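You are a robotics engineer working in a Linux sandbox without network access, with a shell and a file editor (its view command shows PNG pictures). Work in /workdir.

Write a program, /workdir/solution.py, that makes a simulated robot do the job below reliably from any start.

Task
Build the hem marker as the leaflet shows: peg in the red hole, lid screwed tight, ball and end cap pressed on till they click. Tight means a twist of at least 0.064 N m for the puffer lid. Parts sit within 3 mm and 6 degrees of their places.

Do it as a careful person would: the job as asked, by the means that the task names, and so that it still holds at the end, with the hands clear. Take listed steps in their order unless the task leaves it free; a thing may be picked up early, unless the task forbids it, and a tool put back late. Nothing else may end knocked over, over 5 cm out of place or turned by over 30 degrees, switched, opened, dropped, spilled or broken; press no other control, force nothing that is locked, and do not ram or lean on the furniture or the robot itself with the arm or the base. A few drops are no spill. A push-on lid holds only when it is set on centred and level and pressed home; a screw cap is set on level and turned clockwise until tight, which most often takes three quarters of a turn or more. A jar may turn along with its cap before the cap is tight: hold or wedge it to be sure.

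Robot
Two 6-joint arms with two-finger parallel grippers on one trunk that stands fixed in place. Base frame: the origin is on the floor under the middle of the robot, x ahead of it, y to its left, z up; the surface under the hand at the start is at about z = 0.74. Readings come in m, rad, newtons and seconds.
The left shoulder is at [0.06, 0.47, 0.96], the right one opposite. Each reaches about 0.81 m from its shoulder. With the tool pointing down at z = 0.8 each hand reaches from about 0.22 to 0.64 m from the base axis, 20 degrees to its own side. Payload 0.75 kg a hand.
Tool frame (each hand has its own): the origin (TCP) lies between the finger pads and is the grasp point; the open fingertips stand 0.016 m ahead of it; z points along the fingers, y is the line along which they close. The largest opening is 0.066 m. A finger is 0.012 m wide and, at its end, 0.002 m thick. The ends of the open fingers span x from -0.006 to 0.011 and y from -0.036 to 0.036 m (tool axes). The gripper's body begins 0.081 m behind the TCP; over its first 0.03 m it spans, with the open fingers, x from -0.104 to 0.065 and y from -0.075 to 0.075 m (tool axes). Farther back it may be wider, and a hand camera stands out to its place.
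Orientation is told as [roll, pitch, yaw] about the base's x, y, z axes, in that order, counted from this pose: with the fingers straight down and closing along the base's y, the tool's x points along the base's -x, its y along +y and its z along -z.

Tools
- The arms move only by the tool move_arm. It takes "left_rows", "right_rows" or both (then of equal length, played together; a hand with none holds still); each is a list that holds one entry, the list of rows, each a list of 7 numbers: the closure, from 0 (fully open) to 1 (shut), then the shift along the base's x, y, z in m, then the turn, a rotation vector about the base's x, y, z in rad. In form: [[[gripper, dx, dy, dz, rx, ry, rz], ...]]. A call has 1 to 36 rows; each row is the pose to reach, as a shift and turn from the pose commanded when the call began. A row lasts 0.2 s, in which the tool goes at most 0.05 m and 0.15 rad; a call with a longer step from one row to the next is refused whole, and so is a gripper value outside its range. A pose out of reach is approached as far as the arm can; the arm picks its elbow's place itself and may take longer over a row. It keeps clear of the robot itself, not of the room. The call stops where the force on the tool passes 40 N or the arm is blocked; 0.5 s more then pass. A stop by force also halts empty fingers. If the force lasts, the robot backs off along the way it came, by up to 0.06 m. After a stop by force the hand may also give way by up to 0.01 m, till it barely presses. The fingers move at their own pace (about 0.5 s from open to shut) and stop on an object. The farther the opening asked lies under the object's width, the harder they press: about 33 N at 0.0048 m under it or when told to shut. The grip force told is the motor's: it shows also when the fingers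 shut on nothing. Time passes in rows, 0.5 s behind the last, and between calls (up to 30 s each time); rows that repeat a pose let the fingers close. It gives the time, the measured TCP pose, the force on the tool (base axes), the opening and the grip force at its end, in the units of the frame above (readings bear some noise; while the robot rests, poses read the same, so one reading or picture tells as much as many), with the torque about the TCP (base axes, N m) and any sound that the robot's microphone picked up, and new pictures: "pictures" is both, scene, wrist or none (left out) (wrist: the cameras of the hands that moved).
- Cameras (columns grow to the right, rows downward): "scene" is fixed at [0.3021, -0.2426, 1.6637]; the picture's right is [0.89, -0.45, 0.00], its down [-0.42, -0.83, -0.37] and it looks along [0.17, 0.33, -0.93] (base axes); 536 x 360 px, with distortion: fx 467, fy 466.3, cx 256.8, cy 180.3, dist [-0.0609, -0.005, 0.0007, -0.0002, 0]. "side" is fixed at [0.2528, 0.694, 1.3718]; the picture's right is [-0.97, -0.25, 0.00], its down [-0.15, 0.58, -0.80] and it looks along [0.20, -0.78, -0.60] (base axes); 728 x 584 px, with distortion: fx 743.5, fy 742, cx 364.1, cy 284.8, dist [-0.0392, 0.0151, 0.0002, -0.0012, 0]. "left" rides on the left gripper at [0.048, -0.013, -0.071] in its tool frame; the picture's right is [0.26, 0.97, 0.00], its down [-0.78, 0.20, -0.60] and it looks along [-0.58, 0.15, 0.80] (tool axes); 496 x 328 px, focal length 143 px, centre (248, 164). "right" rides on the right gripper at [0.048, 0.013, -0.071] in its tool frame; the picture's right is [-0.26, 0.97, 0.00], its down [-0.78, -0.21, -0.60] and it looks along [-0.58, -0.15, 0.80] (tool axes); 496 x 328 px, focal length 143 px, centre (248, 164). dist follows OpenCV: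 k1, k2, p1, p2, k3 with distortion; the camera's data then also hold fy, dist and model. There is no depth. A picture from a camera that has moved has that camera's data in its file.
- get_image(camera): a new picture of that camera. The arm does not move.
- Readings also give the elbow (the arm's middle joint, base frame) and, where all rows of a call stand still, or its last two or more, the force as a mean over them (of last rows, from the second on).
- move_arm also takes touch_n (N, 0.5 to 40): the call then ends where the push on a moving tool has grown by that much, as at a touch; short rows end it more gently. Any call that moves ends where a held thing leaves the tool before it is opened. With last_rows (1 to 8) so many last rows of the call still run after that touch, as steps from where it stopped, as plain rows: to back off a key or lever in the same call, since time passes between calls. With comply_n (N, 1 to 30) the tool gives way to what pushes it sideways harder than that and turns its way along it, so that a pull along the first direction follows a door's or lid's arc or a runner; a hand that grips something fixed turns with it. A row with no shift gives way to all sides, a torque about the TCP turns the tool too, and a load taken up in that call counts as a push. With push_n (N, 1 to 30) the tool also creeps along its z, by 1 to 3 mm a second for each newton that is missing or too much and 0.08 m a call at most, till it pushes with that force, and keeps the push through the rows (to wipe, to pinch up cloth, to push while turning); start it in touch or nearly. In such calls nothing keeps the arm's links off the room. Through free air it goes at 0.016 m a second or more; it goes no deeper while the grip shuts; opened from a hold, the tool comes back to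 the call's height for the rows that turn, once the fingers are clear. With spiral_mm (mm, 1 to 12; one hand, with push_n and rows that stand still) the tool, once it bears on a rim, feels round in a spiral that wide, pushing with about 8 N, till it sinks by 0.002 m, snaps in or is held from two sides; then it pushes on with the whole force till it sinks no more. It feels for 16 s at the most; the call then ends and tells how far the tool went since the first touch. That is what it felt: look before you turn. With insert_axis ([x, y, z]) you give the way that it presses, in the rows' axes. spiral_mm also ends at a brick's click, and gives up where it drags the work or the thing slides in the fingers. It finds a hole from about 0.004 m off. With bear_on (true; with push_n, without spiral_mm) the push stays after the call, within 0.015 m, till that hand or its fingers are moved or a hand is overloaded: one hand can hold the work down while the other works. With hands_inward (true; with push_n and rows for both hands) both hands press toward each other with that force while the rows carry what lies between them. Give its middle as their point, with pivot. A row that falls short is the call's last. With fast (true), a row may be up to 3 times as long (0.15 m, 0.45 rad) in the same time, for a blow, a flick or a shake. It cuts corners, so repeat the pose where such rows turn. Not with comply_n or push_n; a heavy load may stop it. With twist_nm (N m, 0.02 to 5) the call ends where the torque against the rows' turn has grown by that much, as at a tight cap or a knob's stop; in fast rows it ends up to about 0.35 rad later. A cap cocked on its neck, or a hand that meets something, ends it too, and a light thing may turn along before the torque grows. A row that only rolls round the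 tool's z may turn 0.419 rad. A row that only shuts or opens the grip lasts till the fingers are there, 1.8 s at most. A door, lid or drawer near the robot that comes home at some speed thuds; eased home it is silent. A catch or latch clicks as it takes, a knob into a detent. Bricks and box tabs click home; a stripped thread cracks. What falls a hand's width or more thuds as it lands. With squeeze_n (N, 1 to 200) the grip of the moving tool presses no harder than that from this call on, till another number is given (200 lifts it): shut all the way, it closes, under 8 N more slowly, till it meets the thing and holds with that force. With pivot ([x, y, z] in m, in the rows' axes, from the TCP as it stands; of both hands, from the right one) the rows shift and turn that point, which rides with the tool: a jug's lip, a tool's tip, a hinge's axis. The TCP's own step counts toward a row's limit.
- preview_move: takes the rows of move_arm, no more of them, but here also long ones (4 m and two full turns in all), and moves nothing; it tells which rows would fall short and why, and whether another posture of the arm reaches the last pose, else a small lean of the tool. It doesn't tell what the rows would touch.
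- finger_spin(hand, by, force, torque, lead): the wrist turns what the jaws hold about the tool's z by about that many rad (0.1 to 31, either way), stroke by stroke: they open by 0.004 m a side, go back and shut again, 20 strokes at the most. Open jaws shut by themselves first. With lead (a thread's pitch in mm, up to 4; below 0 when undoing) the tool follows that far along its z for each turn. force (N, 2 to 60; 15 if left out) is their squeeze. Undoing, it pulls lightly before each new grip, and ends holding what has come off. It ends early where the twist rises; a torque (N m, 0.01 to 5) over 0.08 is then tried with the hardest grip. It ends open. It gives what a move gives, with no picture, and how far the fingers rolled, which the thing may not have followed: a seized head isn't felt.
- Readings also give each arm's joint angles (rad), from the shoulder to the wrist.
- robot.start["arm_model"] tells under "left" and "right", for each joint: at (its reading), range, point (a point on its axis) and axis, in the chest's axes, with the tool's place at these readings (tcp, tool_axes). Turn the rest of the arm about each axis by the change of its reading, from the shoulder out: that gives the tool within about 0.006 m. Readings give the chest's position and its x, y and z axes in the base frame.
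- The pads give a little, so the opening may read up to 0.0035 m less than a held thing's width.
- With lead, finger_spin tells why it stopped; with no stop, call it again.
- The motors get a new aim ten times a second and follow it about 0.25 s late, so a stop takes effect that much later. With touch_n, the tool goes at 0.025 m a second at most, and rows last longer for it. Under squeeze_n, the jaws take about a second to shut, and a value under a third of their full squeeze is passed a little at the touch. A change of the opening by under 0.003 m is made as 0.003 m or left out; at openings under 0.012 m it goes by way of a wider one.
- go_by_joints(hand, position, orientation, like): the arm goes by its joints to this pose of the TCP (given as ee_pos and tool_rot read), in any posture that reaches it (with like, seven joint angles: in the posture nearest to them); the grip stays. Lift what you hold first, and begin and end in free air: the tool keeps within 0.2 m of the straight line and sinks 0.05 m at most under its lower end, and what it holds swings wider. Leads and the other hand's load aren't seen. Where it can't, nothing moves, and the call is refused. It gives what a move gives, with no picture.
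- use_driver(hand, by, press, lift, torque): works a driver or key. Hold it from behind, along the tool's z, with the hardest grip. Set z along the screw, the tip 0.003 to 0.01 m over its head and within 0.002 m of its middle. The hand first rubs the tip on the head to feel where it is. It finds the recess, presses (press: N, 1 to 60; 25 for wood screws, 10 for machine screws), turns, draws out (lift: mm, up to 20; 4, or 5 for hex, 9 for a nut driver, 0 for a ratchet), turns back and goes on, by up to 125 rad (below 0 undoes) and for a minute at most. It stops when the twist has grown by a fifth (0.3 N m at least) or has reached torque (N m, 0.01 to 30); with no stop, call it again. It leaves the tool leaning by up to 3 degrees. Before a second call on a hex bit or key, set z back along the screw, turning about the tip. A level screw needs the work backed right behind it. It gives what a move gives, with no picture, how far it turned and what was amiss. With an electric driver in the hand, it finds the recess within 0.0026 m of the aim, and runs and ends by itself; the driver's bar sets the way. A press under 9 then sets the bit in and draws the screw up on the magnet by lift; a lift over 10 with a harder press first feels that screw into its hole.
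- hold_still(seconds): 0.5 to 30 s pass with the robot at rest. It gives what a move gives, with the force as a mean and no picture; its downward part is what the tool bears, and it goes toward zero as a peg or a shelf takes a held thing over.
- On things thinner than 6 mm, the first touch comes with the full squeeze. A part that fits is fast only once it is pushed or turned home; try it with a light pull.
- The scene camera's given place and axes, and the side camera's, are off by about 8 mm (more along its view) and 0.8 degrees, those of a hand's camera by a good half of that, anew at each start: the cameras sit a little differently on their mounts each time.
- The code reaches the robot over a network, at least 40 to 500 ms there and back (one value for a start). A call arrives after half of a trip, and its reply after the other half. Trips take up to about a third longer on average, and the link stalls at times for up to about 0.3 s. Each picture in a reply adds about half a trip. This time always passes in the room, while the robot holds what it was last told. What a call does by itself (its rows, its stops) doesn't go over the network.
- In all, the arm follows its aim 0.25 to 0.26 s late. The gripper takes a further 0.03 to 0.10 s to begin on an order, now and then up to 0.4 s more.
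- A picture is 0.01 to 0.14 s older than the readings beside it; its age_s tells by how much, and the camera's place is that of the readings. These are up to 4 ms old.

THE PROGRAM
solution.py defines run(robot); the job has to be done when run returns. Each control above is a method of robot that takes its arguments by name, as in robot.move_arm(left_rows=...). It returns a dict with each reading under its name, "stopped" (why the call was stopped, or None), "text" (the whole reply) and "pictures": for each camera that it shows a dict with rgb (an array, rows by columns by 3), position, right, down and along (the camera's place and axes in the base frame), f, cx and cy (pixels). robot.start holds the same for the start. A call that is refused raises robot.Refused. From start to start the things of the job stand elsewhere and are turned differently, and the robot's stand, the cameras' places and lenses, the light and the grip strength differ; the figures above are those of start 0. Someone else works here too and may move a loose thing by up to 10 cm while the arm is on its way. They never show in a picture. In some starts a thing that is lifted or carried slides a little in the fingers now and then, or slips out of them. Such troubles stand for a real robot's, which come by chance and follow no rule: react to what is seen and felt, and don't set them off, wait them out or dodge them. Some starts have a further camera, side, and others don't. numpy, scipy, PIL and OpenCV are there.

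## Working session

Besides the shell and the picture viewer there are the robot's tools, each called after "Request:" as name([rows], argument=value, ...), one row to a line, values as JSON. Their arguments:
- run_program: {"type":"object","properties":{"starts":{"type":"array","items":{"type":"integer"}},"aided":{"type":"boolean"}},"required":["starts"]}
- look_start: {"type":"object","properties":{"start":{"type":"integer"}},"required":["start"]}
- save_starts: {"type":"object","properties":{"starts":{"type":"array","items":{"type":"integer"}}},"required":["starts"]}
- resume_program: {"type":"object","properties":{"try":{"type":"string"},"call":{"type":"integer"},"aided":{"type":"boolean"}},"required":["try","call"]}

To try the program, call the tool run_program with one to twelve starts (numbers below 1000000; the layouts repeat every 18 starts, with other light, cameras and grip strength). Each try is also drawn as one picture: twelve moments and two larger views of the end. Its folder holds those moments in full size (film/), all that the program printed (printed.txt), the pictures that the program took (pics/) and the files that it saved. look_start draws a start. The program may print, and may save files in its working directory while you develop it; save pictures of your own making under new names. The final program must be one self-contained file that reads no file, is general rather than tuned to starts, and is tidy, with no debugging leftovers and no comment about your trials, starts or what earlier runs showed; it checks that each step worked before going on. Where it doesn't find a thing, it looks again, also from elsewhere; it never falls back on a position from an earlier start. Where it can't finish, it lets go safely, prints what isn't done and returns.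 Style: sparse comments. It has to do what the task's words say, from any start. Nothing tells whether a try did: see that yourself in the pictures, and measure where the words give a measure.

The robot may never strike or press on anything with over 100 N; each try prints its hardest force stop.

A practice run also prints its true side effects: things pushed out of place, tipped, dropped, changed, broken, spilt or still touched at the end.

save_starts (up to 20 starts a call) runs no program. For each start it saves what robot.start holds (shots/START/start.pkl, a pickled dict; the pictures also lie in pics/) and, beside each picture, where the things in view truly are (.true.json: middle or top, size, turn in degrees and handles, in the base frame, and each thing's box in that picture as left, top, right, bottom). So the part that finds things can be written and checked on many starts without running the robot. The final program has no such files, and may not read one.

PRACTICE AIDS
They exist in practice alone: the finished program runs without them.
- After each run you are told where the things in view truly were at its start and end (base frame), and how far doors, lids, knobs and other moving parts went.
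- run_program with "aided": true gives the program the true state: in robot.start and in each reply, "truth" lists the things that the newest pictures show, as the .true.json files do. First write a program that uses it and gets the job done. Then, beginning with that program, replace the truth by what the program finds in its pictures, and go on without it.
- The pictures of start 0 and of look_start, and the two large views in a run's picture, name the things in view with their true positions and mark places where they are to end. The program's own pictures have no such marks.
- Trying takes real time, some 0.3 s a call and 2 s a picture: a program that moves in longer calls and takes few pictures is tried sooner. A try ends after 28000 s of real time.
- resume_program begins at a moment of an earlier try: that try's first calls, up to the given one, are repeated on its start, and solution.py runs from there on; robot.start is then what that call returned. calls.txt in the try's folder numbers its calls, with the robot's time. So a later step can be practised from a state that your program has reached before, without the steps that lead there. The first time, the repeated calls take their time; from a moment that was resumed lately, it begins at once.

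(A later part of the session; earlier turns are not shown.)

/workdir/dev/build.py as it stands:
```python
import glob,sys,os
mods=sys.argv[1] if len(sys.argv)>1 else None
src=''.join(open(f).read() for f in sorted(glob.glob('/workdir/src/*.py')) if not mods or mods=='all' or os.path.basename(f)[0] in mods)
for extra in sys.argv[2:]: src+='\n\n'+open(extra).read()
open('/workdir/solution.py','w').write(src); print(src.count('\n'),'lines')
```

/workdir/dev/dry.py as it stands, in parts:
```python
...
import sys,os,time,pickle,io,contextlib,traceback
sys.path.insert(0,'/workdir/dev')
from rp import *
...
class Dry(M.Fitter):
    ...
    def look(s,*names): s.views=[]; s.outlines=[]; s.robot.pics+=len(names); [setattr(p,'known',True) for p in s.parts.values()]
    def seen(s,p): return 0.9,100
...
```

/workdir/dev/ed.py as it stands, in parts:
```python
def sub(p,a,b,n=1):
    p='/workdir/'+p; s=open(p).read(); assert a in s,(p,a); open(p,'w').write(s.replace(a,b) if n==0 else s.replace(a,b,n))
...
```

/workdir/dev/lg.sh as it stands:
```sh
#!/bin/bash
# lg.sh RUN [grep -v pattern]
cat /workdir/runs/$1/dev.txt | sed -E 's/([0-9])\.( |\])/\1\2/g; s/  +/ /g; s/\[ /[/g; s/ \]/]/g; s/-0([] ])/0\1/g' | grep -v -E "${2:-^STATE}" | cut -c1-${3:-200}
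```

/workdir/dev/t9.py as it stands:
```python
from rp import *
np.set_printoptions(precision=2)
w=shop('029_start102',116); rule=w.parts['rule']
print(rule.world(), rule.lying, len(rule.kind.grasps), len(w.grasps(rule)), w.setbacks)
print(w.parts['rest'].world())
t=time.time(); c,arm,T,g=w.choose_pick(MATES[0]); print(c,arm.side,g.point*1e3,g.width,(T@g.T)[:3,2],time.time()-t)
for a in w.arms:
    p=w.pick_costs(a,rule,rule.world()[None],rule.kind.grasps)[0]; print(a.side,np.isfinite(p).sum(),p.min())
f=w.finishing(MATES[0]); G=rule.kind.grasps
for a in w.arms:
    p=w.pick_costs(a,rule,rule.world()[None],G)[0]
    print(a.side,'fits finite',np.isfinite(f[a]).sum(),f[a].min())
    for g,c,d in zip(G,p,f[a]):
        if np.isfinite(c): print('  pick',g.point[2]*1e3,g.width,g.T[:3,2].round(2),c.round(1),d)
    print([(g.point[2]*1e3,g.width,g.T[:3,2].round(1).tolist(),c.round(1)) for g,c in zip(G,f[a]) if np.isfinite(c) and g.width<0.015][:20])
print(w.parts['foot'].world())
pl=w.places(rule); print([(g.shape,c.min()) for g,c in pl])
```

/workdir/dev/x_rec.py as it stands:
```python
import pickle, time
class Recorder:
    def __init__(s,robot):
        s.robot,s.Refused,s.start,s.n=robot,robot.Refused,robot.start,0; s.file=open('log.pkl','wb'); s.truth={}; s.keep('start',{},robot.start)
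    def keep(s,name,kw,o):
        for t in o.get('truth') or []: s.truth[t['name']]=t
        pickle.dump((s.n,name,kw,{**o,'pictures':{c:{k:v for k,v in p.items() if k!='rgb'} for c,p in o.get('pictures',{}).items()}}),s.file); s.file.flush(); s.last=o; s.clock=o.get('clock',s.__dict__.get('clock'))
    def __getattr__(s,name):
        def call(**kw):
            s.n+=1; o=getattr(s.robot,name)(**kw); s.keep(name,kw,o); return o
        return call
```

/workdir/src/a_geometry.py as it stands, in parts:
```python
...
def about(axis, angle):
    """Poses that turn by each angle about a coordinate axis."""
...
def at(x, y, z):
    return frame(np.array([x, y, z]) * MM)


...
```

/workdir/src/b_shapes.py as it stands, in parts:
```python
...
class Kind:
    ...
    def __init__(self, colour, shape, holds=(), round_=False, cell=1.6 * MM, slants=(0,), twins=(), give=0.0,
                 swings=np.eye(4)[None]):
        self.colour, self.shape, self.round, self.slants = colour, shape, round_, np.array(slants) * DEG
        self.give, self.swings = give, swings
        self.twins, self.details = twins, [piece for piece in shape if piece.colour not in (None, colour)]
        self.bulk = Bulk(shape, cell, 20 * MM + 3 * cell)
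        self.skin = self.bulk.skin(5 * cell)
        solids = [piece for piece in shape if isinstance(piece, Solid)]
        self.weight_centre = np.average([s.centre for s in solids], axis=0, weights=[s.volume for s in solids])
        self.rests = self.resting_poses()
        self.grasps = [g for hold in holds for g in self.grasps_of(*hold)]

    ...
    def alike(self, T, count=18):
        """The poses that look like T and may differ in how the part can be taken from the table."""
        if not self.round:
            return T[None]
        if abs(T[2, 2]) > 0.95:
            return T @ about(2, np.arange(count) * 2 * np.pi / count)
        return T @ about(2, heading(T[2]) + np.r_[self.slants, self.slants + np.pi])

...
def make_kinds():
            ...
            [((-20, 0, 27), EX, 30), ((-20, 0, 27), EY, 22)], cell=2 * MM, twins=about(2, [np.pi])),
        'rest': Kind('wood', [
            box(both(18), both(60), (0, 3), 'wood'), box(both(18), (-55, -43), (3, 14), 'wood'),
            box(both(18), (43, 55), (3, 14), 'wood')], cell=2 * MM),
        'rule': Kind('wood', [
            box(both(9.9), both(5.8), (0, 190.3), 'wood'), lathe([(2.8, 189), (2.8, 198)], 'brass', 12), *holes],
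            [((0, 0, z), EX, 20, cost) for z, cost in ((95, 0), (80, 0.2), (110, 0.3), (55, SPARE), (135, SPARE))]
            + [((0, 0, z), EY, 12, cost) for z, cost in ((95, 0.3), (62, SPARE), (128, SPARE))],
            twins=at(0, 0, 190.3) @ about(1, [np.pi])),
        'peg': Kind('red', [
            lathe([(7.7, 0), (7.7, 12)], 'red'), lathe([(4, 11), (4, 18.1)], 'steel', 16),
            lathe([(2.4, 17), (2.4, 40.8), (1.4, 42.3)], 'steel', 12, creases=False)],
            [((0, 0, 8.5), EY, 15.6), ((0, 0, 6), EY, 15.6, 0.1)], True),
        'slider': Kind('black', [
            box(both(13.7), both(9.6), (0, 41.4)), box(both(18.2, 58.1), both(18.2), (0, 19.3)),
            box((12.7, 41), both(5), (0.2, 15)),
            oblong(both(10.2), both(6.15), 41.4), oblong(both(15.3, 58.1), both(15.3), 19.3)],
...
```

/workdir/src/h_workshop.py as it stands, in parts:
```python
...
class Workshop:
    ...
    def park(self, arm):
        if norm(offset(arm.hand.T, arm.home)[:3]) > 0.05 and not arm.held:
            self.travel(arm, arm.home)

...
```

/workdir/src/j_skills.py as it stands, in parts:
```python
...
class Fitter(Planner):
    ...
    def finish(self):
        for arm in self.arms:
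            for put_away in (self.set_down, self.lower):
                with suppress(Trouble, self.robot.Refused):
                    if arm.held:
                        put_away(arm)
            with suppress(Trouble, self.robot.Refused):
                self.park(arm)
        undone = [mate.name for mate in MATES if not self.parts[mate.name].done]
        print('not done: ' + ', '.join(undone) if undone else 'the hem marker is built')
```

```bash
cd /workdir && cat > /tmp/e3.py <<'EOF'
import sys; sys.path.insert(0,'/workdir/dev')
from ed import *
sub('src/b_shapes.py',"""                 swings=np.eye(4)[None]):""","""                 swings=np.eye(4)[None], two_faced=False):""")
sub('src/b_shapes.py',"self.give, self.swings = give, swings","self.give, self.swings, self.two_faced = give, swings, two_faced")
sub('src/b_shapes.py',"""        if not self.round:
            return T[None]
""","""        if not self.round:
            return T @ about(2, [0, np.pi] if self.two_faced and abs(T[2, 0]) > 0.9 else [0])
""")
sub('src/b_shapes.py',"twins=at(0, 0, 190.3) @ about(1, [np.pi])),","twins=at(0, 0, 190.3) @ about(1, [np.pi]), two_faced=True),")
sub('src/j_skills.py',"""                self.park(arm)
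        undone =""","""                self.park(arm)
        self.look('scene')
        for part in self.parts.values():
            quality, length = self.seen(part)
            part.done &= quality > 0.3 or length < 20
        undone =""")
EOF
python3 /tmp/e3.py; cd dev; python3 t9.py | sed -n 12,15p; cat dry.py | head -60; (for a in "9 0 5" "1 2 3"; do python3 dry.py $a > /tmp/dry_${a// /_}.txt 2>&1 & done; wait); tail -n 12 /tmp/dry_9_0_5.txt /tmp/dry_1_2_3.txt
```

```text
5.386409039491406 left [  0.   0. 128.] 0.012 [ 0.02 -0.11 -0.99] 3.427535057067871
left 35 2.278530381354199
right 16 2.665947914259041
left fits finite 137 0.4783363804073487
"""dry run of the whole program on true layouts with an ideal arm: python3 dev/dry.py [-m] [-v] starts…   (-m: someone moves a part)"""
import sys,os,time,pickle,io,contextlib,traceback
sys.path.insert(0,'/workdir/dev')
from rp import *
from truth import truepose, shots_truth
class Fake:
    class Refused(Exception): pass
    def __init__(s,i): s.start=pickle.load(open(f'/workdir/shots/{i}/start.pkl','rb')); s.w=None; s.clock=0; s.n=0; s.rng=np.random.default_rng(i); s.truth={}; s.expect=0; s.pics=0
    def bind(s,w):
        s.w=w; s.q={a.side:a.hand.q.copy() for a in w.arms}; s.cmd={a.side:a.kinematics.tool(a.aim) for a in w.arms}; s.aim={a.side:a.aim for a in w.arms}; s.width={a.side:a.width for a in w.arms}
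    def reply(s,text=''):
        o={'clock':s.clock,'stopped':None,'text':text,'pictures':{}}; s.n+=1; lid=s.w.parts['lid']
        tq=0.25 if lid.seat and lid.seat[0][2,3]<0.03481 else 0.05
        for a in s.w.arms:
            K,d=a.kinematics,a.side; T=K.tool(s.q[d]); j=np.zeros(7); j[JOINTS]=(s.q[d]-K.zero)*K.sign
            o.update({d+'_ee_pos':T[:3,3],d+'_tool_rot':told_pose(T)['orientation'],d+'_joint angles':j,d+'_width':s.width[d],d+'_wrist_force':[0,0,0],d+'_wrist_torque':[0,0,tq],d+'_grasp_force':0})
        s.last=o; return o
    def move_arm(s,left_rows=None,right_rows=None,**kw):
        for a,rows in zip(s.w.arms,(left_rows,right_rows)):
            if rows:
                d=a.side; T0=last=s.cmd[d]; assert 1<=len(rows[0])<=36
                for r in np.array(rows[0]):
                    T=frame(T0[:3,3]+r[1:4],turn(r[4:])@T0[:3,:3]); o=offset(last,T); assert norm(o[:3])<=0.05 and norm(o[3:])<=0.15,o; last=T
                    s.aim[d]=s.aim[d]+wrap(a.kinematics.solve(T)[0]-s.aim[d]); lo,hi=a.band(s.q[d]); s.q[d]=np.clip(s.q[d],s.aim[d]-hi,s.aim[d]-lo); s.clock+=0.2
                s.cmd[d]=T; s.width[d]=0.066*(1-r[0]) if r[0]<1 else max(s.expect-0.001,0)
        return s.reply('click' if s.rng.random()<0.3 else '')
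    def go_by_joints(s,hand,position,orientation,like):
        a=s.w.arms[hand=='right']; s.cmd[hand]=read_pose({'x_tool_rot':orientation,'x_ee_pos':position},'x'); s.aim[hand]=a.kinematics.zero+a.kinematics.sign*np.array(like)[JOINTS]
        return s.reply()
    def get_image(s,camera): return {'pictures':{camera:s.start['pictures'][camera]}}
M.hunt=lambda *a,**k:0.5
M.Fitting=M.Fitting.__mro__[1]; M.Screwing=M.Screwing.__mro__[1]
fs=lambda T:'%d,%d,%d'%(T[0,3]*1e3,T[1,3]*1e3,heading(T[:,0])/DEG)
class Dry(M.Fitter):
    victim=None
    def say(s,t):
        s.out.append(t)
        if '-v' in sys.argv: print(t,flush=True)
    def look(s,*names): s.views=[]; s.outlines=[]; s.robot.pics+=len(names); [setattr(p,'known',True) for p in s.parts.values()]
    def seen(s,p): return 0.9,100
    def match(s,p): return 0.9
    def survey(s):
        s.ground=Ground(M.Fitter.view(s,'scene')); truth=shots_truth(s.i)
        for n,p in s.parts.items():
            t=truth.get(NM[n]); p.known=p.sure=True
            if t: p.T=truepose(M.__dict__,n,t)
            elif n=='leaflet': p.T=frame((0.68,0,TABLE))
            elif n=='rest': p.T=s.parts['rule'].T@at(0,20,95)@about(0,np.pi/2)
            else: raise RuntimeError('no truth for '+n)
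        s.parts['rest'].T=s.parts['rule'].T@at(0,20,95)@about(0,np.pi/2)
        for a in s.arms: s.anchor(a,a.kinematics.solve(a.home)[0]); s.play(a,[a.aim])
        s.say('foot '+fs(s.parts['foot'].T))
    def take(s,arm,part,T,g):
        rng=s.robot.rng; s.robot.expect=g.width
        if part.name==s.victim:
            s.victim=None; c=part.centre()
            for _ in range(300):
                a=rng.uniform(0,7); P=shifted(turned(part.T,EZ*rng.uniform(-.6,.6),c),rng.uniform(0.04,0.1)*np.r_[np.cos(a),np.sin(a),0])
                if s.leeway(part,P[None])[0]>0.008: part.T=part.kind.laid(P); s.say('MOVED(%s)'%fs(P)); raise Trouble('moved')
        s.say('%s%s%d'%(part.name[:3]+':' ,arm.side[0].upper(),round(np.arccos(-(T@g.T)[2,2])/DEG))); super().take(arm,part,T,g)
==> /tmp/dry_9_0_5.txt <==
9 OK foot 524,16,117 foo:L36 >509,88,178 foo:L48 >518,47,-173 rul:L18 put rul:L6 (0.8) peg:L48 put peg:L6 (1.3) sli:L48 (1.0) pokeL0 puf:R48 (1.6) car:R48 (1.3) lid:L24 (0.2) turnL3.0/74 bal:R14 (0.7) cap:L48 (0.4) | calls 343 pics 148 36s
0 OK foot 580,6,52 foo:R36 >549,-35,1 foo:R36 >559,-34,-53 foo:R36 >533,-49,-95 rul:R42 (1.3) peg:L48 put peg:L18 (0.7) sli:L0 put sli:L60 (2.5) pokeR0 puf:R0 put puf:R36 (0.4) car:R24 (1.2) lid:R36 (0.3) turnR3.1/74 bal:R46 (0.5) cap:L48 (1.6) | calls 356 pics 151 39s
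5 OK foot 498,-63,-87 rul:R18 (0.5) peg:L48 put peg:L6 (1.4) sli:R48 (0.5) pokeR0 puf:R24 (0.4) car:R24 (0.9) lid:R24 (0.2) turnR2.7/90 bal:R21 (3.5) cap:L48 (1.0) | calls 316 pics 135 40s

==> /tmp/dry_1_2_3.txt <==
1 OK foot 484,44,-59 foo:L24 >410,18,-123 rul:L18 (0.6) peg:L48 put peg:L6 (1.3) sli:L24 (0.3) pokeL0 puf:R24 (0.2) car:R36 (0.9) lid:R24 (0.2) turnR2.1/90 bal:R14 (0.7) cap:R36 (0.3) | calls 295 pics 127 33s
2 OK foot 482,87,-107 foo:L24 >459,42,-160 rul:L6 !no way to go on with the rule! !no way to go on with the rule! put rul:L6 (1.0) peg:L48 put peg:L18 (0.9) sli:L48 (1.3) pokeL0 puf:R36 (0.4) car:R36 (1.7) lid:R36 (0.2) turnL2.9/74 bal:R26 (0.6) cap:R48 (0.6) | calls 318 pics 141 54s
3 OK foot 522,-13,-94 rul:R30 (2.0) peg:R48 put peg:R18 (0.9) sli:L60 (0.8) pokeR1 puf:L24 put puf:R48 (0.7) car:R36 (1.7) lid:R36 (0.2) turnR3.5/74 bal:R54 (0.4) cap:L48 (0.6) | calls 314 pics 136 32s
```

```bash
cd /workdir/dev && sed -n 60,120p dry.py
```

```text
        s.say('%s%s%d'%(part.name[:3]+':' ,arm.side[0].upper(),round(np.arccos(-(T@g.T)[2,2])/DEG))); super().take(arm,part,T,g)
        if part.name!='foot': part.move(part.play((0.8,0.15,0.8),(0.3,1.5,0.3),arm.hand.T[:3,:3],apply(part.world(),g.point))@rng.normal(size=6))
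    def drag(s,arm,g,T):
        rng=s.robot.rng; super().drag(arm,g,T); f=s.parts['foot']; f.move(f.sliding(2,1.5)@rng.normal(size=6)); s.say('>'+fs(f.T))
    def put(s,arm,T): s.say('put'); super().put(arm,T)
    def choose_lookout(s,*a):
        if '-l' in sys.argv:
            T=super().choose_lookout(*a)
            if T is None: s.say('NOEYE')
            return T
    def choose_touch(s,*a):
        r=super().choose_touch(*a); s.touch=r; return r
    def push_peg(s):
        s.robot.expect=0; super().push_peg(); t='poke%s%.0f'%(s.touch[1].side[0].upper(),s.touch[0])
        if t!=s.__dict__.get('lastpoke'): s.say(t)
        s.lastpoke=t; s.robot.expect=0.03
    def choose_stroke(s,*a):
        r=super().choose_stroke(*a); s.strokes=r; return r
    def fit_costs(s,arm,mate,g):
        r=super().fit_costs(arm,mate,g)
        if len(g)==1 and np.isfinite(r[0].min()): s.say('(%.1f)'%r[0].min())
        return r
    def advance(s,mate):
        try: super().advance(mate)
        except Trouble as t: s.say('!'+str(t)+'!'); raise
        if mate.name=='lid' and s.parts['lid'].done and s.parts['peg'].rocked: s.say('turn%s%.1f/%d'%(s.strokes[1].side[0].upper(),s.strokes[0],s.strokes[4]/DEG))
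def make(i,seed=0):
    r=Fake(i); r.rng=np.random.default_rng(i+1000*seed); w=Dry(r); w.i=i; w.out=[]; r.bind(w); return w
if __name__=='__main__':
  for a in [a for a in sys.argv[1:] if a[0]!='-']:
    i,seed=(list(map(int,a.split(':')))+[0])[:2]; t=time.process_time(); w=make(i,seed)
    for p in w.parts.values():
        for g in p.kind.grasps: g.cost=g.__dict__.setdefault('c0',g.cost)
    if seed: w.victim=w.robot.rng.choice(['foot','peg','slider','puffer','cartridge','lid','ball','cap'])
    with contextlib.redirect_stdout(sys.stdout if '-v' in sys.argv else io.StringIO()):
        try: w.build(); w.finish()
        except Exception: w.out.append(traceback.format_exc()[-600:])
    print(a,'OK' if all(w.parts[m.name].done for m in MATES) else 'FAIL',' '.join(w.out),'| calls',w.robot.n,'pics',w.robot.pics,'%.0fs'%(time.process_time()-t),flush=True)
```

```bash
cd /workdir && python3 dev/build.py all dev/x_rec.py dev/x_dev.py dev/x_drop.py && awk 'length>125' src/*.py
```

```text
2659 lines
        risk = 1 + 12 * ramp(self.ground.lookup(self.ground.inset, spots), 0.07, 0) + 3 * ramp(spots[..., 2] - TABLE, 0.06, 0.3)
```

Request:
run_program(starts=[91,92,96,97,98,101,102,103,104,105,106,107], aided=true)

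```text
start 91: the program ran to its end; ended at 2051 s after 706 calls; force stops 0; side effects: none; picture: runs/030_start91/film.png
truly, at the start (base frame, m): marker foot middle [0.484, 0.044, 0.76], turned -60.0 degrees; marker rule middle [0.324, 0.097, 0.76], turned -180.0 degrees; height peg middle [0.393, 0.273, 0.761], turned 26.0 degrees; marker slider middle [0.469, 0.192, 0.761], turned -35.0 degrees; chalk puffer middle [0.421, -0.132, 0.762], turned 152.0 degrees; chalk cartridge middle [0.505, -0.085, 0.762], turned 79.0 degrees; puffer lid middle [0.514, -0.217, 0.754], turned -175.0 degrees; puffer ball middle [0.444, -0.213, 0.759], turned 160.0 degrees; end cap middle [0.355, -0.109, 0.748], turned -77.0 degrees; rule rest middle [0.324, 0.101, 0.747], turned -90.0 degrees; hem marker leaflet middle [0.67, 0.027, 0.873], turned -90.0 degrees; neck ruff middle [0.295, -0.395, 0.745], turned 90.0 degrees
truly, at the end (base frame, m): marker foot middle [0.42, 0.022, 0.76], turned -123.0 degrees; marker rule middle [0.43, 0.037, 0.845], turned -123.0 degrees; height peg middle [0.427, 0.04, 0.82], turned 58.0 degrees; marker slider middle [0.414, 0.011, 0.843], turned -123.0 degrees; chalk puffer middle [0.394, -0.021, 0.846], turned -123.0 degrees; chalk cartridge middle [0.4, -0.013, 0.854], turned 101.0 degrees; puffer lid middle [0.399, -0.013, 0.875], turned 120.0 degrees; puffer ball middle [0.399, -0.014, 0.906], turned 118.0 degrees; end cap middle [0.421, 0.01, 0.766], turned -56.0 degrees; rule rest middle [0.324, 0.102, 0.747], turned -90.0 degrees; hem marker leaflet middle [0.67, 0.027, 0.873], turned -90.0 degrees; largest tulle tier middle [0.48, -0.41, 0.796], turned 90.0 degrees; neck ruff middle [0.295, -0.395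, 0.745], turned 90.0 degrees; model bodice middle [0.284, -0.495, 0.78], turned -90.0 degrees
truly, parts that move: door lever turns from 0 (shut) to 40 (open) degrees: -0 at the start, -0 to -0 on the way, -0 at the end
the rule slipped out of the fingers
the lid slipped out of the fingers
the cap slipped out of the fingers
the cap is not to be seen
the cap is not to be seen
the cap is not to be seen
the cap is not to be seen
the cap is not to be seen
the cap is not to be seen
the cap is not to be seen
too many troubles: the cap is not to be seen

start 92: the program ran to its end; ended at 1466 s after 563 calls; force stops 0; side effects: none; picture: runs/030_start92/film.png
truly, at the start (base frame, m): marker foot middle [0.482, 0.087, 0.76], turned -107.0 degrees; marker rule middle [0.327, 0.002, 0.76], turned -175.0 degrees; height peg middle [0.409, 0.191, 0.761], turned -67.0 degrees; marker slider middle [0.473, 0.246, 0.761], turned 116.0 degrees; chalk puffer middle [0.349, -0.185, 0.762], turned -25.0 degrees; chalk cartridge middle [0.427, -0.226, 0.762], turned 79.0 degrees; puffer lid middle [0.543, -0.033, 0.754], turned 116.0 degrees; puffer ball middle [0.4, -0.098, 0.759], turned 49.0 degrees; end cap middle [0.497, -0.144, 0.748], turned 81.0 degrees; rule rest middle [0.327, 0.006, 0.747], turned -85.0 degrees; hem marker leaflet middle [0.677, 0.091, 0.873], turned -89.0 degrees; neck ruff middle [0.295, -0.395, 0.745], turned 90.0 degrees
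truly, at the end (base frame, m): marker foot middle [0.47, 0.05, 0.76], turned -161.0 degrees; marker rule middle [0.488, 0.055, 0.845], turned -161.0 degrees; height peg middle [0.488, 0.059, 0.82], turned -161.0 degrees; marker slider middle [0.459, 0.045, 0.843], turned -161.0 degrees; chalk puffer middle [0.424, 0.032, 0.846], turned -160.0 degrees; chalk cartridge middle [0.433, 0.034, 0.854], turned 178.0 degrees; puffer lid middle [0.433, 0.035, 0.875], turned 56.0 degrees; puffer ball middle [0.432, 0.034, 0.906], turned 109.0 degrees; end cap middle [0.487, 0.054, 0.944], turned 36.0 degrees; model bodice middle [0.284, -0.495, 0.78], turned -90.0 degrees; satin sash middle [0.28, -0.58, 0.754], turned 90.0 degrees; neck finial middle [0.355, -0.555, 0.753], turned 90.0 degrees; neck ruff middle [0.295, -0.395, 0.745], turned 90.0 degrees; largest tulle tier middle [0.48, -0.41, 0.796], turned 90.0 degrees; large tulle tier middle [0.49, -0.595, 0.786], turned 90.0 degrees; model form foot middle [0.35, -0.755, 0.756], turned -90.0 degrees
the cap slipped out of the fingers
the hem marker is built

start 96: the program ran to its end; ended at 1589 s after 571 calls; force stops 0; side effects: none; picture: runs/030_start96/film.png
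truly, at the start (base frame, m): marker foot middle [0.509, 0.02, 0.76], turned -89.0 degrees; marker rule middle [0.362, 0.046, 0.76], turned 179.0 degrees; height peg middle [0.402, 0.14, 0.761], turned -79.0 degrees; marker slider middle [0.483, 0.233, 0.761], turned -167.0 degrees; chalk puffer middle [0.343, -0.222, 0.762], turned 168.0 degrees; chalk cartridge middle [0.489, 0.132, 0.762], turned 45.0 degrees; puffer lid middle [0.38, -0.126, 0.754], turned -31.0 degrees; puffer ball middle [0.526, -0.122, 0.759], turned 154.0 degrees; end cap middle [0.546, 0.169, 0.748], turned -103.0 degrees; rule rest middle [0.362, 0.05, 0.747], turned -91.0 degrees; neck ruff middle [0.295, -0.395, 0.745], turned 90.0 degrees; largest tulle tier middle [0.48, -0.41, 0.796], turned 90.0 degrees; hem marker leaflet middle [0.682, 0.035, 0.873], turned -90.0 degrees
truly, at the end (base frame, m): marker foot middle [0.436, 0.007, 0.76], turned -91.0 degrees; marker rule middle [0.438, 0.026, 0.845], turned -91.0 degrees; height peg middle [0.434, 0.027, 0.82], turned -105.0 degrees; marker slider middle [0.437, -0.005, 0.843], turned -91.0 degrees; chalk puffer middle [0.437, -0.042, 0.846], turned -91.0 degrees; chalk cartridge middle [0.438, -0.033, 0.854], turned 118.0 degrees; puffer lid middle [0.438, -0.033, 0.875], turned 18.0 degrees; puffer ball middle [0.439, -0.034, 0.906], turned 177.0 degrees; end cap middle [0.439, 0.025, 0.944], turned -94.0 degrees; model bodice middle [0.284, -0.495, 0.78], turned -90.0 degrees; satin sash middle [0.28, -0.58, 0.754], turned 90.0 degrees; neck finial middle [0.355, -0.555, 0.753], turned 90.0 degrees; neck ruff middle [0.295, -0.395, 0.745], turned 90.0 degrees; largest tulle tier middle [0.48, -0.41, 0.796], turned 90.0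 degrees; large tulle tier middle [0.49, -0.595, 0.786], turned 90.0 degrees; model form foot middle [0.35, -0.755, 0.756], turned -90.0 degrees
truly, parts that move: door lever turns from 0 (shut) to 40 (open) degrees: -0 at the start, -0 to -0 on the way, -0 at the end
the cap slipped out of the fingers
the hem marker is built

start 97: the program ran to its end; ended at 1428 s after 443 calls; force stops 0; side effects: none; picture: runs/030_start97/film.png
truly, at the start (base frame, m): marker foot middle [0.479, 0.07, 0.76], turned 178.0 degrees; marker rule middle [0.334, -0.039, 0.76], turned -168.0 degrees; height peg middle [0.507, 0.279, 0.761], turned 164.0 degrees; marker slider middle [0.4, 0.206, 0.761], turned -47.0 degrees; chalk puffer middle [0.479, -0.211, 0.762], turned 85.0 degrees; chalk cartridge middle [0.396, -0.003, 0.762], turned -45.0 degrees; puffer lid middle [0.617, -0.208, 0.754], turned 139.0 degrees; puffer ball middle [0.409, -0.075, 0.759], turned -12.0 degrees; end cap middle [0.528, -0.052, 0.748], turned 156.0 degrees; rule rest middle [0.333, -0.035, 0.747], turned -78.0 degrees; neck ruff middle [0.295, -0.395, 0.745], turned 90.0 degrees; hem marker leaflet middle [0.678, 0.069, 0.873], turned -90.0 degrees; largest tulle tier middle [0.48, -0.41, 0.796], turned 90.0 degrees; model bodice middle [0.284, -0.495, 0.78], turned -90.0 degrees
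truly, at the end (base frame, m): marker foot middle [0.479, 0.07, 0.76], turned 178.0 degrees; marker rule middle [0.498, 0.069, 0.845], turned 178.0 degrees; height peg middle [0.499, 0.073, 0.82], turned -179.0 degrees; marker slider middle [0.467, 0.07, 0.844], turned 178.0 degrees; chalk puffer middle [0.44, -0.279, 0.755], turned 168.0 degrees; chalk cartridge middle [0.396, -0.003, 0.762], turned -45.0 degrees; puffer lid middle [0.617, -0.208, 0.754], turned 139.0 degrees; puffer ball middle [0.409, -0.075, 0.759], turned -12.0 degrees; end cap middle [0.528, -0.052, 0.748], turned 156.0 degrees; largest tulle tier middle [0.48, -0.41, 0.796], turned 90.0 degrees; neck ruff middle [0.295, -0.395, 0.745], turned 90.0 degrees; rule rest middle [0.333, -0.035, 0.747], turned -79.0 degrees; model bodice middle [0.284, -0.495, 0.78], turned -90.0 degrees; neck finial middle [0.355, -0.555, 0.753], turned 90.0 degrees; large tulle tier middle [0.49, -0.595, 0.786], turned 90.0 degrees; satin sash middle [0.28, -0.58, 0.754], turned 90.0 degrees
truly, parts that move: door lever turns from 0 (shut) to 40 (open) degrees: -0 at the start, -0 to -0 on the way, -0 at the end
the puffer slipped out of the fingers
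the puffer is not where it was
the puffer is not where it was
the puffer is not where it was
the puffer is not where it was
the puffer is not where it was
the grip on the puffer missed
the puffer is not where it was
too many troubles: the puffer is not where it was

start 98: the program ran to its end; ended at 1663 s after 619 calls; force stops 0; side effects: none; picture: runs/030_start98/film.png
truly, at the start (base frame, m): marker foot middle [0.536, 0.037, 0.76], turned 165.0 degrees; marker rule middle [0.407, 0.121, 0.76], turned 179.0 degrees; height peg middle [0.467, 0.129, 0.761], turned -5.0 degrees; marker slider middle [0.495, 0.227, 0.761], turned 83.0 degrees; chalk puffer middle [0.471, -0.169, 0.762], turned 1.0 degrees; chalk cartridge middle [0.451, -0.071, 0.762], turned 167.0 degrees; puffer lid middle [0.583, 0.157, 0.754], turned -122.0 degrees; puffer ball middle [0.578, -0.108, 0.759], turned -119.0 degrees; end cap middle [0.577, 0.265, 0.748], turned 110.0 degrees; rule rest middle [0.408, 0.125, 0.747], turned -91.0 degrees; neck ruff middle [0.345, -0.345, 0.745], turned 90.0 degrees; largest tulle tier middle [0.53, -0.36, 0.796], turned 90.0 degrees; hem marker leaflet middle [0.73, 0.062, 0.873], turned -91.0 degrees
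truly, at the end (base frame, m): marker foot middle [0.499, 0.032, 0.76], turned -179.0 degrees; marker rule middle [0.518, 0.032, 0.845], turned -179.0 degrees; height peg middle [0.518, 0.036, 0.82], turned 180.0 degrees; marker slider middle [0.487, 0.031, 0.843], turned -179.0 degrees; chalk puffer middle [0.449, 0.029, 0.846], turned -179.0 degrees; puffer lid middle [0.459, 0.029, 0.875], turned -132.0 degrees; puffer ball middle [0.458, 0.028, 0.906], turned 122.0 degrees; end cap middle [0.517, 0.03, 0.944], turned 74.0 degrees; model bodice middle [0.334, -0.445, 0.78], turned -90.0 degrees; satin sash middle [0.33, -0.53, 0.754], turned 90.0 degrees; neck finial middle [0.405, -0.505, 0.753], turned 90.0 degrees; neck ruff middle [0.345, -0.345, 0.745], turned 90.0 degrees; large tulle tier middle [0.54, -0.545, 0.786], turned 90.0 degrees; largest tulle tier middle [0.53, -0.36, 0.796], turned 90.0 degrees; model form foot middle [0.4, -0.705, 0.756], turned -90.0 degrees
truly, parts that move: door lever turns from 0 (shut) to 40 (open) degrees: -0 at the start, -0 to -0 on the way, -0 at the end
the peg slipped out of the fingers
the ball is not where it was
the cap slipped out of the fingers
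the hem marker is built

start 101: the program ran to its end; ended at 1474 s after 641 calls; force stops 0; side effects: none; picture: runs/030_start101/film.png
truly, at the start (base frame, m): marker foot middle [0.466, 0.098, 0.76], turned 72.0 degrees; marker rule middle [0.348, 0.021, 0.76], turned -172.0 degrees; height peg middle [0.561, 0.136, 0.761], turned 6.0 degrees; marker slider middle [0.39, 0.238, 0.761], turned -81.0 degrees; chalk puffer middle [0.341, -0.195, 0.762], turned 170.0 degrees; chalk cartridge middle [0.559, -0.189, 0.762], turned 118.0 degrees; puffer lid middle [0.532, -0.034, 0.754], turned -59.0 degrees; puffer ball middle [0.434, -0.163, 0.759], turned 59.0 degrees; end cap middle [0.523, -0.142, 0.748], turned 127.0 degrees; rule rest middle [0.347, 0.025, 0.747], turned -82.0 degrees; neck ruff middle [0.295, -0.395, 0.745], turned 90.0 degrees; largest tulle tier middle [0.48, -0.41, 0.796], turned 90.0 degrees; hem marker leaflet middle [0.686, 0.026, 0.873], turned -91.0 degrees; model bodice middle [0.284, -0.495, 0.78], turned -90.0 degrees
truly, at the end (base frame, m): marker foot middle [0.463, 0.067, 0.76], turned -162.0 degrees; marker rule middle [0.482, 0.072, 0.845], turned -162.0 degrees; height peg middle [0.481, 0.076, 0.82], turned 21.0 degrees; marker slider middle [0.452, 0.062, 0.843], turned -162.0 degrees; chalk puffer middle [0.416, 0.05, 0.846], turned -162.0 degrees; chalk cartridge middle [0.426, 0.052, 0.854], turned 177.0 degrees; puffer lid middle [0.426, 0.053, 0.875], turned 4.0 degrees; puffer ball middle [0.425, 0.052, 0.906], turned 143.0 degrees; end cap middle [0.481, 0.07, 0.944], turned 101.0 degrees; model bodice middle [0.284, -0.495, 0.78], turned -90.0 degrees; satin sash middle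 [0.28, -0.58, 0.754], turned 90.0 degrees; neck finial middle [0.355, -0.555, 0.753], turned 90.0 degrees; neck ruff middle [0.295, -0.395, 0.745], turned 90.0 degrees; largest tulle tier middle [0.48, -0.41, 0.796], turned 90.0 degrees; large tulle tier middle [0.49, -0.595, 0.786], turned 90.0 degrees; model form foot middle [0.35, -0.755, 0.756], turned -90.0 degrees
truly, parts that move: door lever turns from 0 (shut) to 40 (open) degrees: -0 at the start, -0 to -0 on the way, -0 at the end
the peg slipped out of the fingers
the lid slipped out of the fingers
the ball slipped out of the fingers
the hem marker is built

start 102: the program ran to its end; ended at 1715 s after 654 calls; force stops 0; side effects: none; picture: runs/030_start102/film.png
truly, at the start (base frame, m): marker foot middle [0.541, 0.113, 0.76], turned 11.0 degrees; marker rule middle [0.429, 0.126, 0.76], turned -179.0 degrees; height peg middle [0.354, 0.152, 0.761], turned 2.0 degrees; marker slider middle [0.538, 0.219, 0.761], turned -20.0 degrees; chalk puffer middle [0.542, -0.056, 0.762], turned 125.0 degrees; chalk cartridge middle [0.418, -0.163, 0.762], turned -39.0 degrees; puffer lid middle [0.439, -0.075, 0.754], turned 66.0 degrees; puffer ball middle [0.587, -0.148, 0.759], turned -94.0 degrees; end cap middle [0.597, 0.287, 0.748], turned 66.0 degrees; rule rest middle [0.429, 0.13, 0.747], turned -89.0 degrees; neck ruff middle [0.345, -0.345, 0.745], turned 90.0 degrees; largest tulle tier middle [0.53, -0.36, 0.796], turned 90.0 degrees; hem marker leaflet middle [0.737, 0.111, 0.873], turned -91.0 degrees; model bodice middle [0.334, -0.445, 0.78], turned -90.0 degrees
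truly, at the end (base frame, m): marker foot middle [0.559, 0.126, 0.76], turned -172.0 degrees; marker rule middle [0.578, 0.128, 0.845], turned 8.0 degrees; height peg middle [0.578, 0.132, 0.82], turned -172.0 degrees; marker slider middle [0.547, 0.123, 0.843], turned -172.0 degrees; chalk puffer middle [0.51, 0.117, 0.846], turned -172.0 degrees; chalk cartridge middle [0.519, 0.117, 0.854], turned 16.0 degrees; puffer lid middle [0.519, 0.118, 0.875], turned 38.0 degrees; puffer ball middle [0.518, 0.117, 0.906], turned 178.0 degrees; end cap middle [0.577, 0.126, 0.944], turned 21.0 degrees; model bodice middle [0.334, -0.445, 0.78], turned -90.0 degrees; satin sash middle [0.33, -0.53, 0.754], turned 90.0 degrees; neck finial middle [0.405, -0.505, 0.753], turned 90.0 degrees; neck ruff middle [0.345, -0.345, 0.745], turned 90.0 degrees; large tulle tier middle [0.54, -0.545, 0.786], turned 90.0 degrees; model form foot middle [0.4, -0.705, 0.756], turned -90.0 degrees; largest tulle tier middle [0.53, -0.36, 0.796], turned 90.0 degrees
truly, parts that move: door lever turns from 0 (shut) to 40 (open) degrees: -0 at the start, -0 to -0 on the way, -0 at the end
the rule slipped out of the fingers
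no way to take the rule
the peg slipped out of the fingers
the cap slipped out of the fingers
the hem marker is built

start 103: the program ran to its end; ended at 1315 s after 550 calls; force stops 0; side effects: none; picture: runs/030_start103/film.png
truly, at the start (base frame, m): marker foot middle [0.466, -0.093, 0.76], turned -85.0 degrees; marker rule middle [0.335, -0.069, 0.76], turned 173.0 degrees; height peg middle [0.355, 0.159, 0.761], turned -46.0 degrees; marker slider middle [0.462, 0.184, 0.761], turned 11.0 degrees; chalk puffer middle [0.371, -0.216, 0.762], turned -51.0 degrees; chalk cartridge middle [0.511, -0.244, 0.762], turned 162.0 degrees; puffer lid middle [0.454, -0.213, 0.754], turned -93.0 degrees; puffer ball middle [0.376, -0.305, 0.759], turned 130.0 degrees; end cap middle [0.393, 0.017, 0.748], turned 40.0 degrees; rule rest middle [0.336, -0.065, 0.747], turned -97.0 degrees; neck ruff middle [0.295, -0.445, 0.745], turned 90.0 degrees; hem marker leaflet middle [0.648, 0.052, 0.873], turned -90.0 degrees; largest tulle tier middle [0.48, -0.46, 0.796], turned 90.0 degrees
truly, at the end (base frame, m): marker foot middle [0.466, -0.093, 0.76], turned -85.0 degrees; marker rule middle [0.466, -0.074, 0.845], turned -85.0 degrees; height peg middle [0.462, -0.073, 0.82], turned -85.0 degrees; marker slider middle [0.468, -0.105, 0.843], turned -85.0 degrees; chalk puffer middle [0.472, -0.142, 0.846], turned -85.0 degrees; chalk cartridge middle [0.472, -0.133, 0.854], turned 156.0 degrees; puffer lid middle [0.471, -0.133, 0.875], turned -146.0 degrees; puffer ball middle [0.472, -0.134, 0.906], turned 153.0 degrees; end cap middle [0.467, -0.075, 0.944], turned 87.0 degrees; model bodice middle [0.284, -0.545, 0.78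], turned -90.0 degrees; neck ruff middle [0.295, -0.445, 0.745], turned 90.0 degrees; neck finial middle [0.355, -0.605, 0.753], turned 90.0 degrees; largest tulle tier middle [0.48, -0.46, 0.796], turned 90.0 degrees; satin sash middle [0.28, -0.63, 0.754], turned 90.0 degrees; large tulle tier middle [0.49, -0.645, 0.786], turned 90.0 degrees; model form foot middle [0.35, -0.805, 0.756], turned -90.0 degrees
truly, parts that move: door lever turns from 0 (shut) to 40 (open) degrees: -0 at the start, -0 to -0 on the way, -0 at the end
the peg slipped out of the fingers
the hem marker is built

start 104: the program ran to its end; ended at 1811 s after 656 calls; force stops 0; side effects: none; picture: runs/030_start104/film.png
truly, at the start (base frame, m): marker foot middle [0.456, -0.064, 0.76], turned 92.0 degrees; marker rule middle [0.35, -0.091, 0.76], turned -172.0 degrees; height peg middle [0.368, -0.23, 0.761], turned -39.0 degrees; marker slider middle [0.397, 0.077, 0.761], turned -85.0 degrees; chalk puffer middle [0.508, -0.275, 0.762], turned 52.0 degrees; chalk cartridge middle [0.433, -0.315, 0.762], turned 39.0 degrees; puffer lid middle [0.507, -0.194, 0.754], turned 81.0 degrees; puffer ball middle [0.623, -0.335, 0.759], turned -30.0 degrees; end cap middle [0.49, 0.102, 0.748], turned -13.0 degrees; rule rest middle [0.35, -0.087, 0.747], turned -82.0 degrees; largest tulle tier middle [0.48, -0.51, 0.796], turned 90.0 degrees; neck ruff middle [0.295, -0.495, 0.745], turned 90.0 degrees; hem marker leaflet middle [0.682, -0.065, 0.873], turned -90.0 degrees; model bodice middle [0.284, -0.595, 0.78], turned -90.0 degrees
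truly, at the end (base frame, m): marker foot middle [0.467, -0.046, 0.76], turned -89.0 degrees; marker rule middle [0.468, -0.027, 0.845], turned -89.0 degrees; height peg middle [0.464, -0.027, 0.82], turned -73.0 degrees; marker slider middle [0.469, -0.058, 0.843], turned -89.0 degrees; chalk puffer middle [0.469, -0.096, 0.846], turned -89.0 degrees; puffer lid middle [0.47, -0.086, 0.875], turned 27.0 degrees; puffer ball middle [0.471, -0.087, 0.906], turned 173.0 degrees; end cap middle [0.469, -0.028, 0.944], turned 6.0 degrees; model bodice middle [0.284, -0.595, 0.78], turned -90.0 degrees; neck ruff middle [0.295, -0.495, 0.745], turned 90.0 degrees; largest tulle tier middle [0.48, -0.51, 0.796], turned 90.0 degrees; neck finial middle [0.355, -0.655, 0.753], turned 90.0 degrees; satin sash middle [0.28, -0.68, 0.754], turned 90.0 degrees; large tulle tier middle [0.49, -0.695, 0.786], turned 90.0 degrees
truly, parts that move: door lever turns from 0 (shut) to 40 (open) degrees: -0 at the start, -0 to -0 on the way, -0 at the end; door turns from 0 (shut) to 100 (open) degrees: 0 at the start, 0 to 0 on the way, 0 at the end
the lid slipped out of the fingers
the ball is not where it was
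the cap slipped out of the fingers
the hem marker is built

start 105: the program ran to its end; ended at 1827 s after 642 calls; force stops 0; side effects: none; picture: runs/030_start105/film.png
truly, at the start (base frame, m): marker foot middle [0.57, 0.054, 0.76], turned -85.0 degrees; marker rule middle [0.432, 0.055, 0.76], turned 167.0 degrees; height peg middle [0.593, -0.079, 0.761], turned 37.0 degrees; marker slider middle [0.543, 0.19, 0.761], turned 177.0 degrees; chalk puffer middle [0.431, 0.294, 0.762], turned -73.0 degrees; chalk cartridge middle [0.364, -0.11, 0.762], turned -77.0 degrees; puffer lid middle [0.404, 0.212, 0.754], turned 164.0 degrees; puffer ball middle [0.46, -0.093, 0.759], turned 150.0 degrees; end cap middle [0.592, 0.301, 0.748], turned -2.0 degrees; rule rest middle [0.433, 0.059, 0.747], turned -103.0 degrees; neck ruff middle [0.345, -0.345, 0.745], turned 90.0 degrees; largest tulle tier middle [0.53, -0.36, 0.796], turned 90.0 degrees; hem marker leaflet middle [0.732, 0.085, 0.873], turned -90.0 degrees; model bodice middle [0.334, -0.445, 0.78], turned -90.0 degrees
truly, at the end (base frame, m): marker foot middle [0.547, 0.081, 0.76], turned -169.0 degrees; marker rule middle [0.566, 0.083, 0.845], turned -169.0 degrees; height peg middle [0.566, 0.088, 0.82], turned 12.0 degrees; marker slider middle [0.535, 0.077, 0.843], turned -169.0 degrees; chalk puffer middle [0.498, 0.069, 0.846], turned -169.0 degrees; chalk cartridge middle [0.507, 0.071, 0.854], turned -81.0 degrees; puffer lid middle [0.508, 0.07, 0.875], turned 19.0 degrees; puffer ball middle [0.507, 0.07, 0.906], turned 161.0 degrees; end cap middle [0.565, 0.082, 0.944], turned 57.0 degrees; model bodice middle [0.334, -0.445, 0.78], turned -90.0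 degrees; satin sash middle [0.33, -0.53, 0.754], turned 90.0 degrees; neck finial middle [0.405, -0.505, 0.753], turned 90.0 degrees; neck ruff middle [0.345, -0.345, 0.745], turned 90.0 degrees; large tulle tier middle [0.54, -0.545, 0.786], turned 90.0 degrees; largest tulle tier middle [0.53, -0.36, 0.796], turned 90.0 degrees; model form foot middle [0.4, -0.705, 0.756], turned -90.0 degrees
truly, parts that move: door lever turns from 0 (shut) to 40 (open) degrees: -0 at the start, -0 to -0 on the way, -0 at the end
the peg slipped out of the fingers
the peg is not where it was
the hem marker is built

start 106: the program ran to its end; ended at 1416 s after 564 calls; force stops 0; side effects: none; picture: runs/030_start106/film.png
truly, at the start (base frame, m): marker foot middle [0.545, -0.114, 0.76], turned -66.0 degrees; marker rule middle [0.407, -0.077, 0.76], turned 178.0 degrees; height peg middle [0.423, 0.102, 0.761], turned 47.0 degrees; marker slider middle [0.527, 0.102, 0.761], turned 133.0 degrees; chalk puffer middle [0.453, -0.306, 0.762], turned -80.0 degrees; chalk cartridge middle [0.452, -0.085, 0.762], turned 90.0 degrees; puffer lid middle [0.571, -0.258, 0.754], turned -18.0 degrees; puffer ball middle [0.645, -0.313, 0.759], turned 156.0 degrees; end cap middle [0.457, -0.001, 0.748], turned -162.0 degrees; largest tulle tier middle [0.53, -0.51, 0.796], turned 90.0 degrees; rule rest middle [0.407, -0.073, 0.747], turned -92.0 degrees; neck ruff middle [0.345, -0.495, 0.745], turned 90.0 degrees; model bodice middle [0.334, -0.595, 0.78], turned -90.0 degrees; neck finial middle [0.405, -0.655, 0.753], turned 90.0 degrees; large tulle tier middle [0.54, -0.695, 0.786], turned 90.0 degrees; hem marker leaflet middle [0.733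, -0.049, 0.873], turned -88.0 degrees
truly, at the end (base frame, m): marker foot middle [0.506, -0.151, 0.76], turned -117.0 degrees; marker rule middle [0.516, -0.135, 0.845], turned -117.0 degrees; height peg middle [0.512, -0.132, 0.82], turned 75.0 degrees; marker slider middle [0.502, -0.163, 0.843], turned -117.0 degrees; chalk puffer middle [0.485, -0.197, 0.846], turned -117.0 degrees; chalk cartridge middle [0.489, -0.189, 0.854], turned 139.0 degrees; puffer lid middle [0.49, -0.188, 0.875], turned -12.0 degrees; puffer ball middle [0.49, -0.189, 0.906], turned 172.0 degrees; end cap middle [0.516, -0.137, 0.944], turned -137.0 degrees; model bodice middle [0.334, -0.595, 0.78], turned -90.0 degrees; neck ruff middle [0.345, -0.495, 0.745], turned 90.0 degrees; largest tulle tier middle [0.53, -0.51, 0.796], turned 90.0 degrees; satin sash middle [0.33, -0.68, 0.754], turned 90.0 degrees; neck finial middle [0.405, -0.655, 0.753], turned 90.0 degrees; large tulle tier middle [0.54, -0.695, 0.786], turned 90.0 degrees
truly, parts that move: door lever turns from 0 (shut) to 40 (open) degrees: -0 at the start, -0 to -0 on the way, -0 at the end; door turns from 0 (shut) to 100 (open) degrees: 0 at the start, 0 to 0 on the way, 0 at the end
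the peg slipped out of the fingers
the hem marker is built

start 107: the program ran to its end; ended at 1849 s after 662 calls; force stops 0; side effects: none; picture: runs/030_start107/film.png
truly, at the start (base frame, m): marker foot middle [0.523, 0.07, 0.76], turned -94.0 degrees; marker rule middle [0.404, 0.173, 0.76], turned 153.0 degrees; height peg middle [0.37, 0.322, 0.761], turned -95.0 degrees; marker slider middle [0.56, 0.304, 0.761], turned 61.0 degrees; chalk puffer middle [0.573, -0.135, 0.762], turned 95.0 degrees; chalk cartridge middle [0.535, -0.076, 0.762], turned -72.0 degrees; puffer lid middle [0.474, -0.068, 0.754], turned -58.0 degrees; puffer ball middle [0.397, -0.035, 0.759], turned 140.0 degrees; end cap middle [0.57, 0.206, 0.748], turned 53.0 degrees; rule rest middle [0.406, 0.177, 0.747], turned -117.0 degrees; neck ruff middle [0.345, -0.345, 0.745], turned 90.0 degrees; largest tulle tier middle [0.53, -0.36, 0.796], turned 90.0 degrees; model bodice middle [0.334, -0.445, 0.78], turned -90.0 degrees; hem marker leaflet middle [0.719, 0.113, 0.873], turned -87.0 degrees
truly, at the end (base frame, m): marker foot middle [0.484, 0.041, 0.76], turned 173.0 degrees; marker rule middle [0.503, 0.037, 0.845], turned -7.0 degrees; height peg middle [0.504, 0.041, 0.82], turned -11.0 degrees; marker slider middle [0.472, 0.041, 0.843], turned 173.0 degrees; chalk puffer middle [0.435, 0.046, 0.846], turned 173.0 degrees; chalk cartridge middle [0.444, 0.043, 0.854], turned -101.0 degrees; puffer lid middle [0.444, 0.044, 0.875], turned -74.0 degrees; puffer ball middle [0.443, 0.043, 0.906], turned 176.0 degrees; end cap middle [0.502, 0.036, 0.944], turned 114.0 degrees; model bodice middle [0.334, -0.445, 0.78], turned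 -90.0 degrees; satin sash middle [0.33, -0.53, 0.754], turned 90.0 degrees; neck finial middle [0.405, -0.505, 0.753], turned 90.0 degrees; neck ruff middle [0.345, -0.345, 0.745], turned 90.0 degrees; large tulle tier middle [0.54, -0.545, 0.786], turned 90.0 degrees; largest tulle tier middle [0.53, -0.36, 0.796], turned 90.0 degrees; model form foot middle [0.4, -0.705, 0.756], turned -90.0 degrees
truly, parts that move: door lever turns from 0 (shut) to 40 (open) degrees: -0 at the start, -0 to -0 on the way, -0 at the end
the rule slipped out of the fingers
the rule is not where it was
the ball is not where it was
the cap slipped out of the fingers
the hem marker is built
```

```bash
cd /workdir && dev/lg.sh 030_start97 '^STATE|anchor' 170 | awk '/DROP puffer/{f=1} f' | head -90
```

```text
(no output)
```

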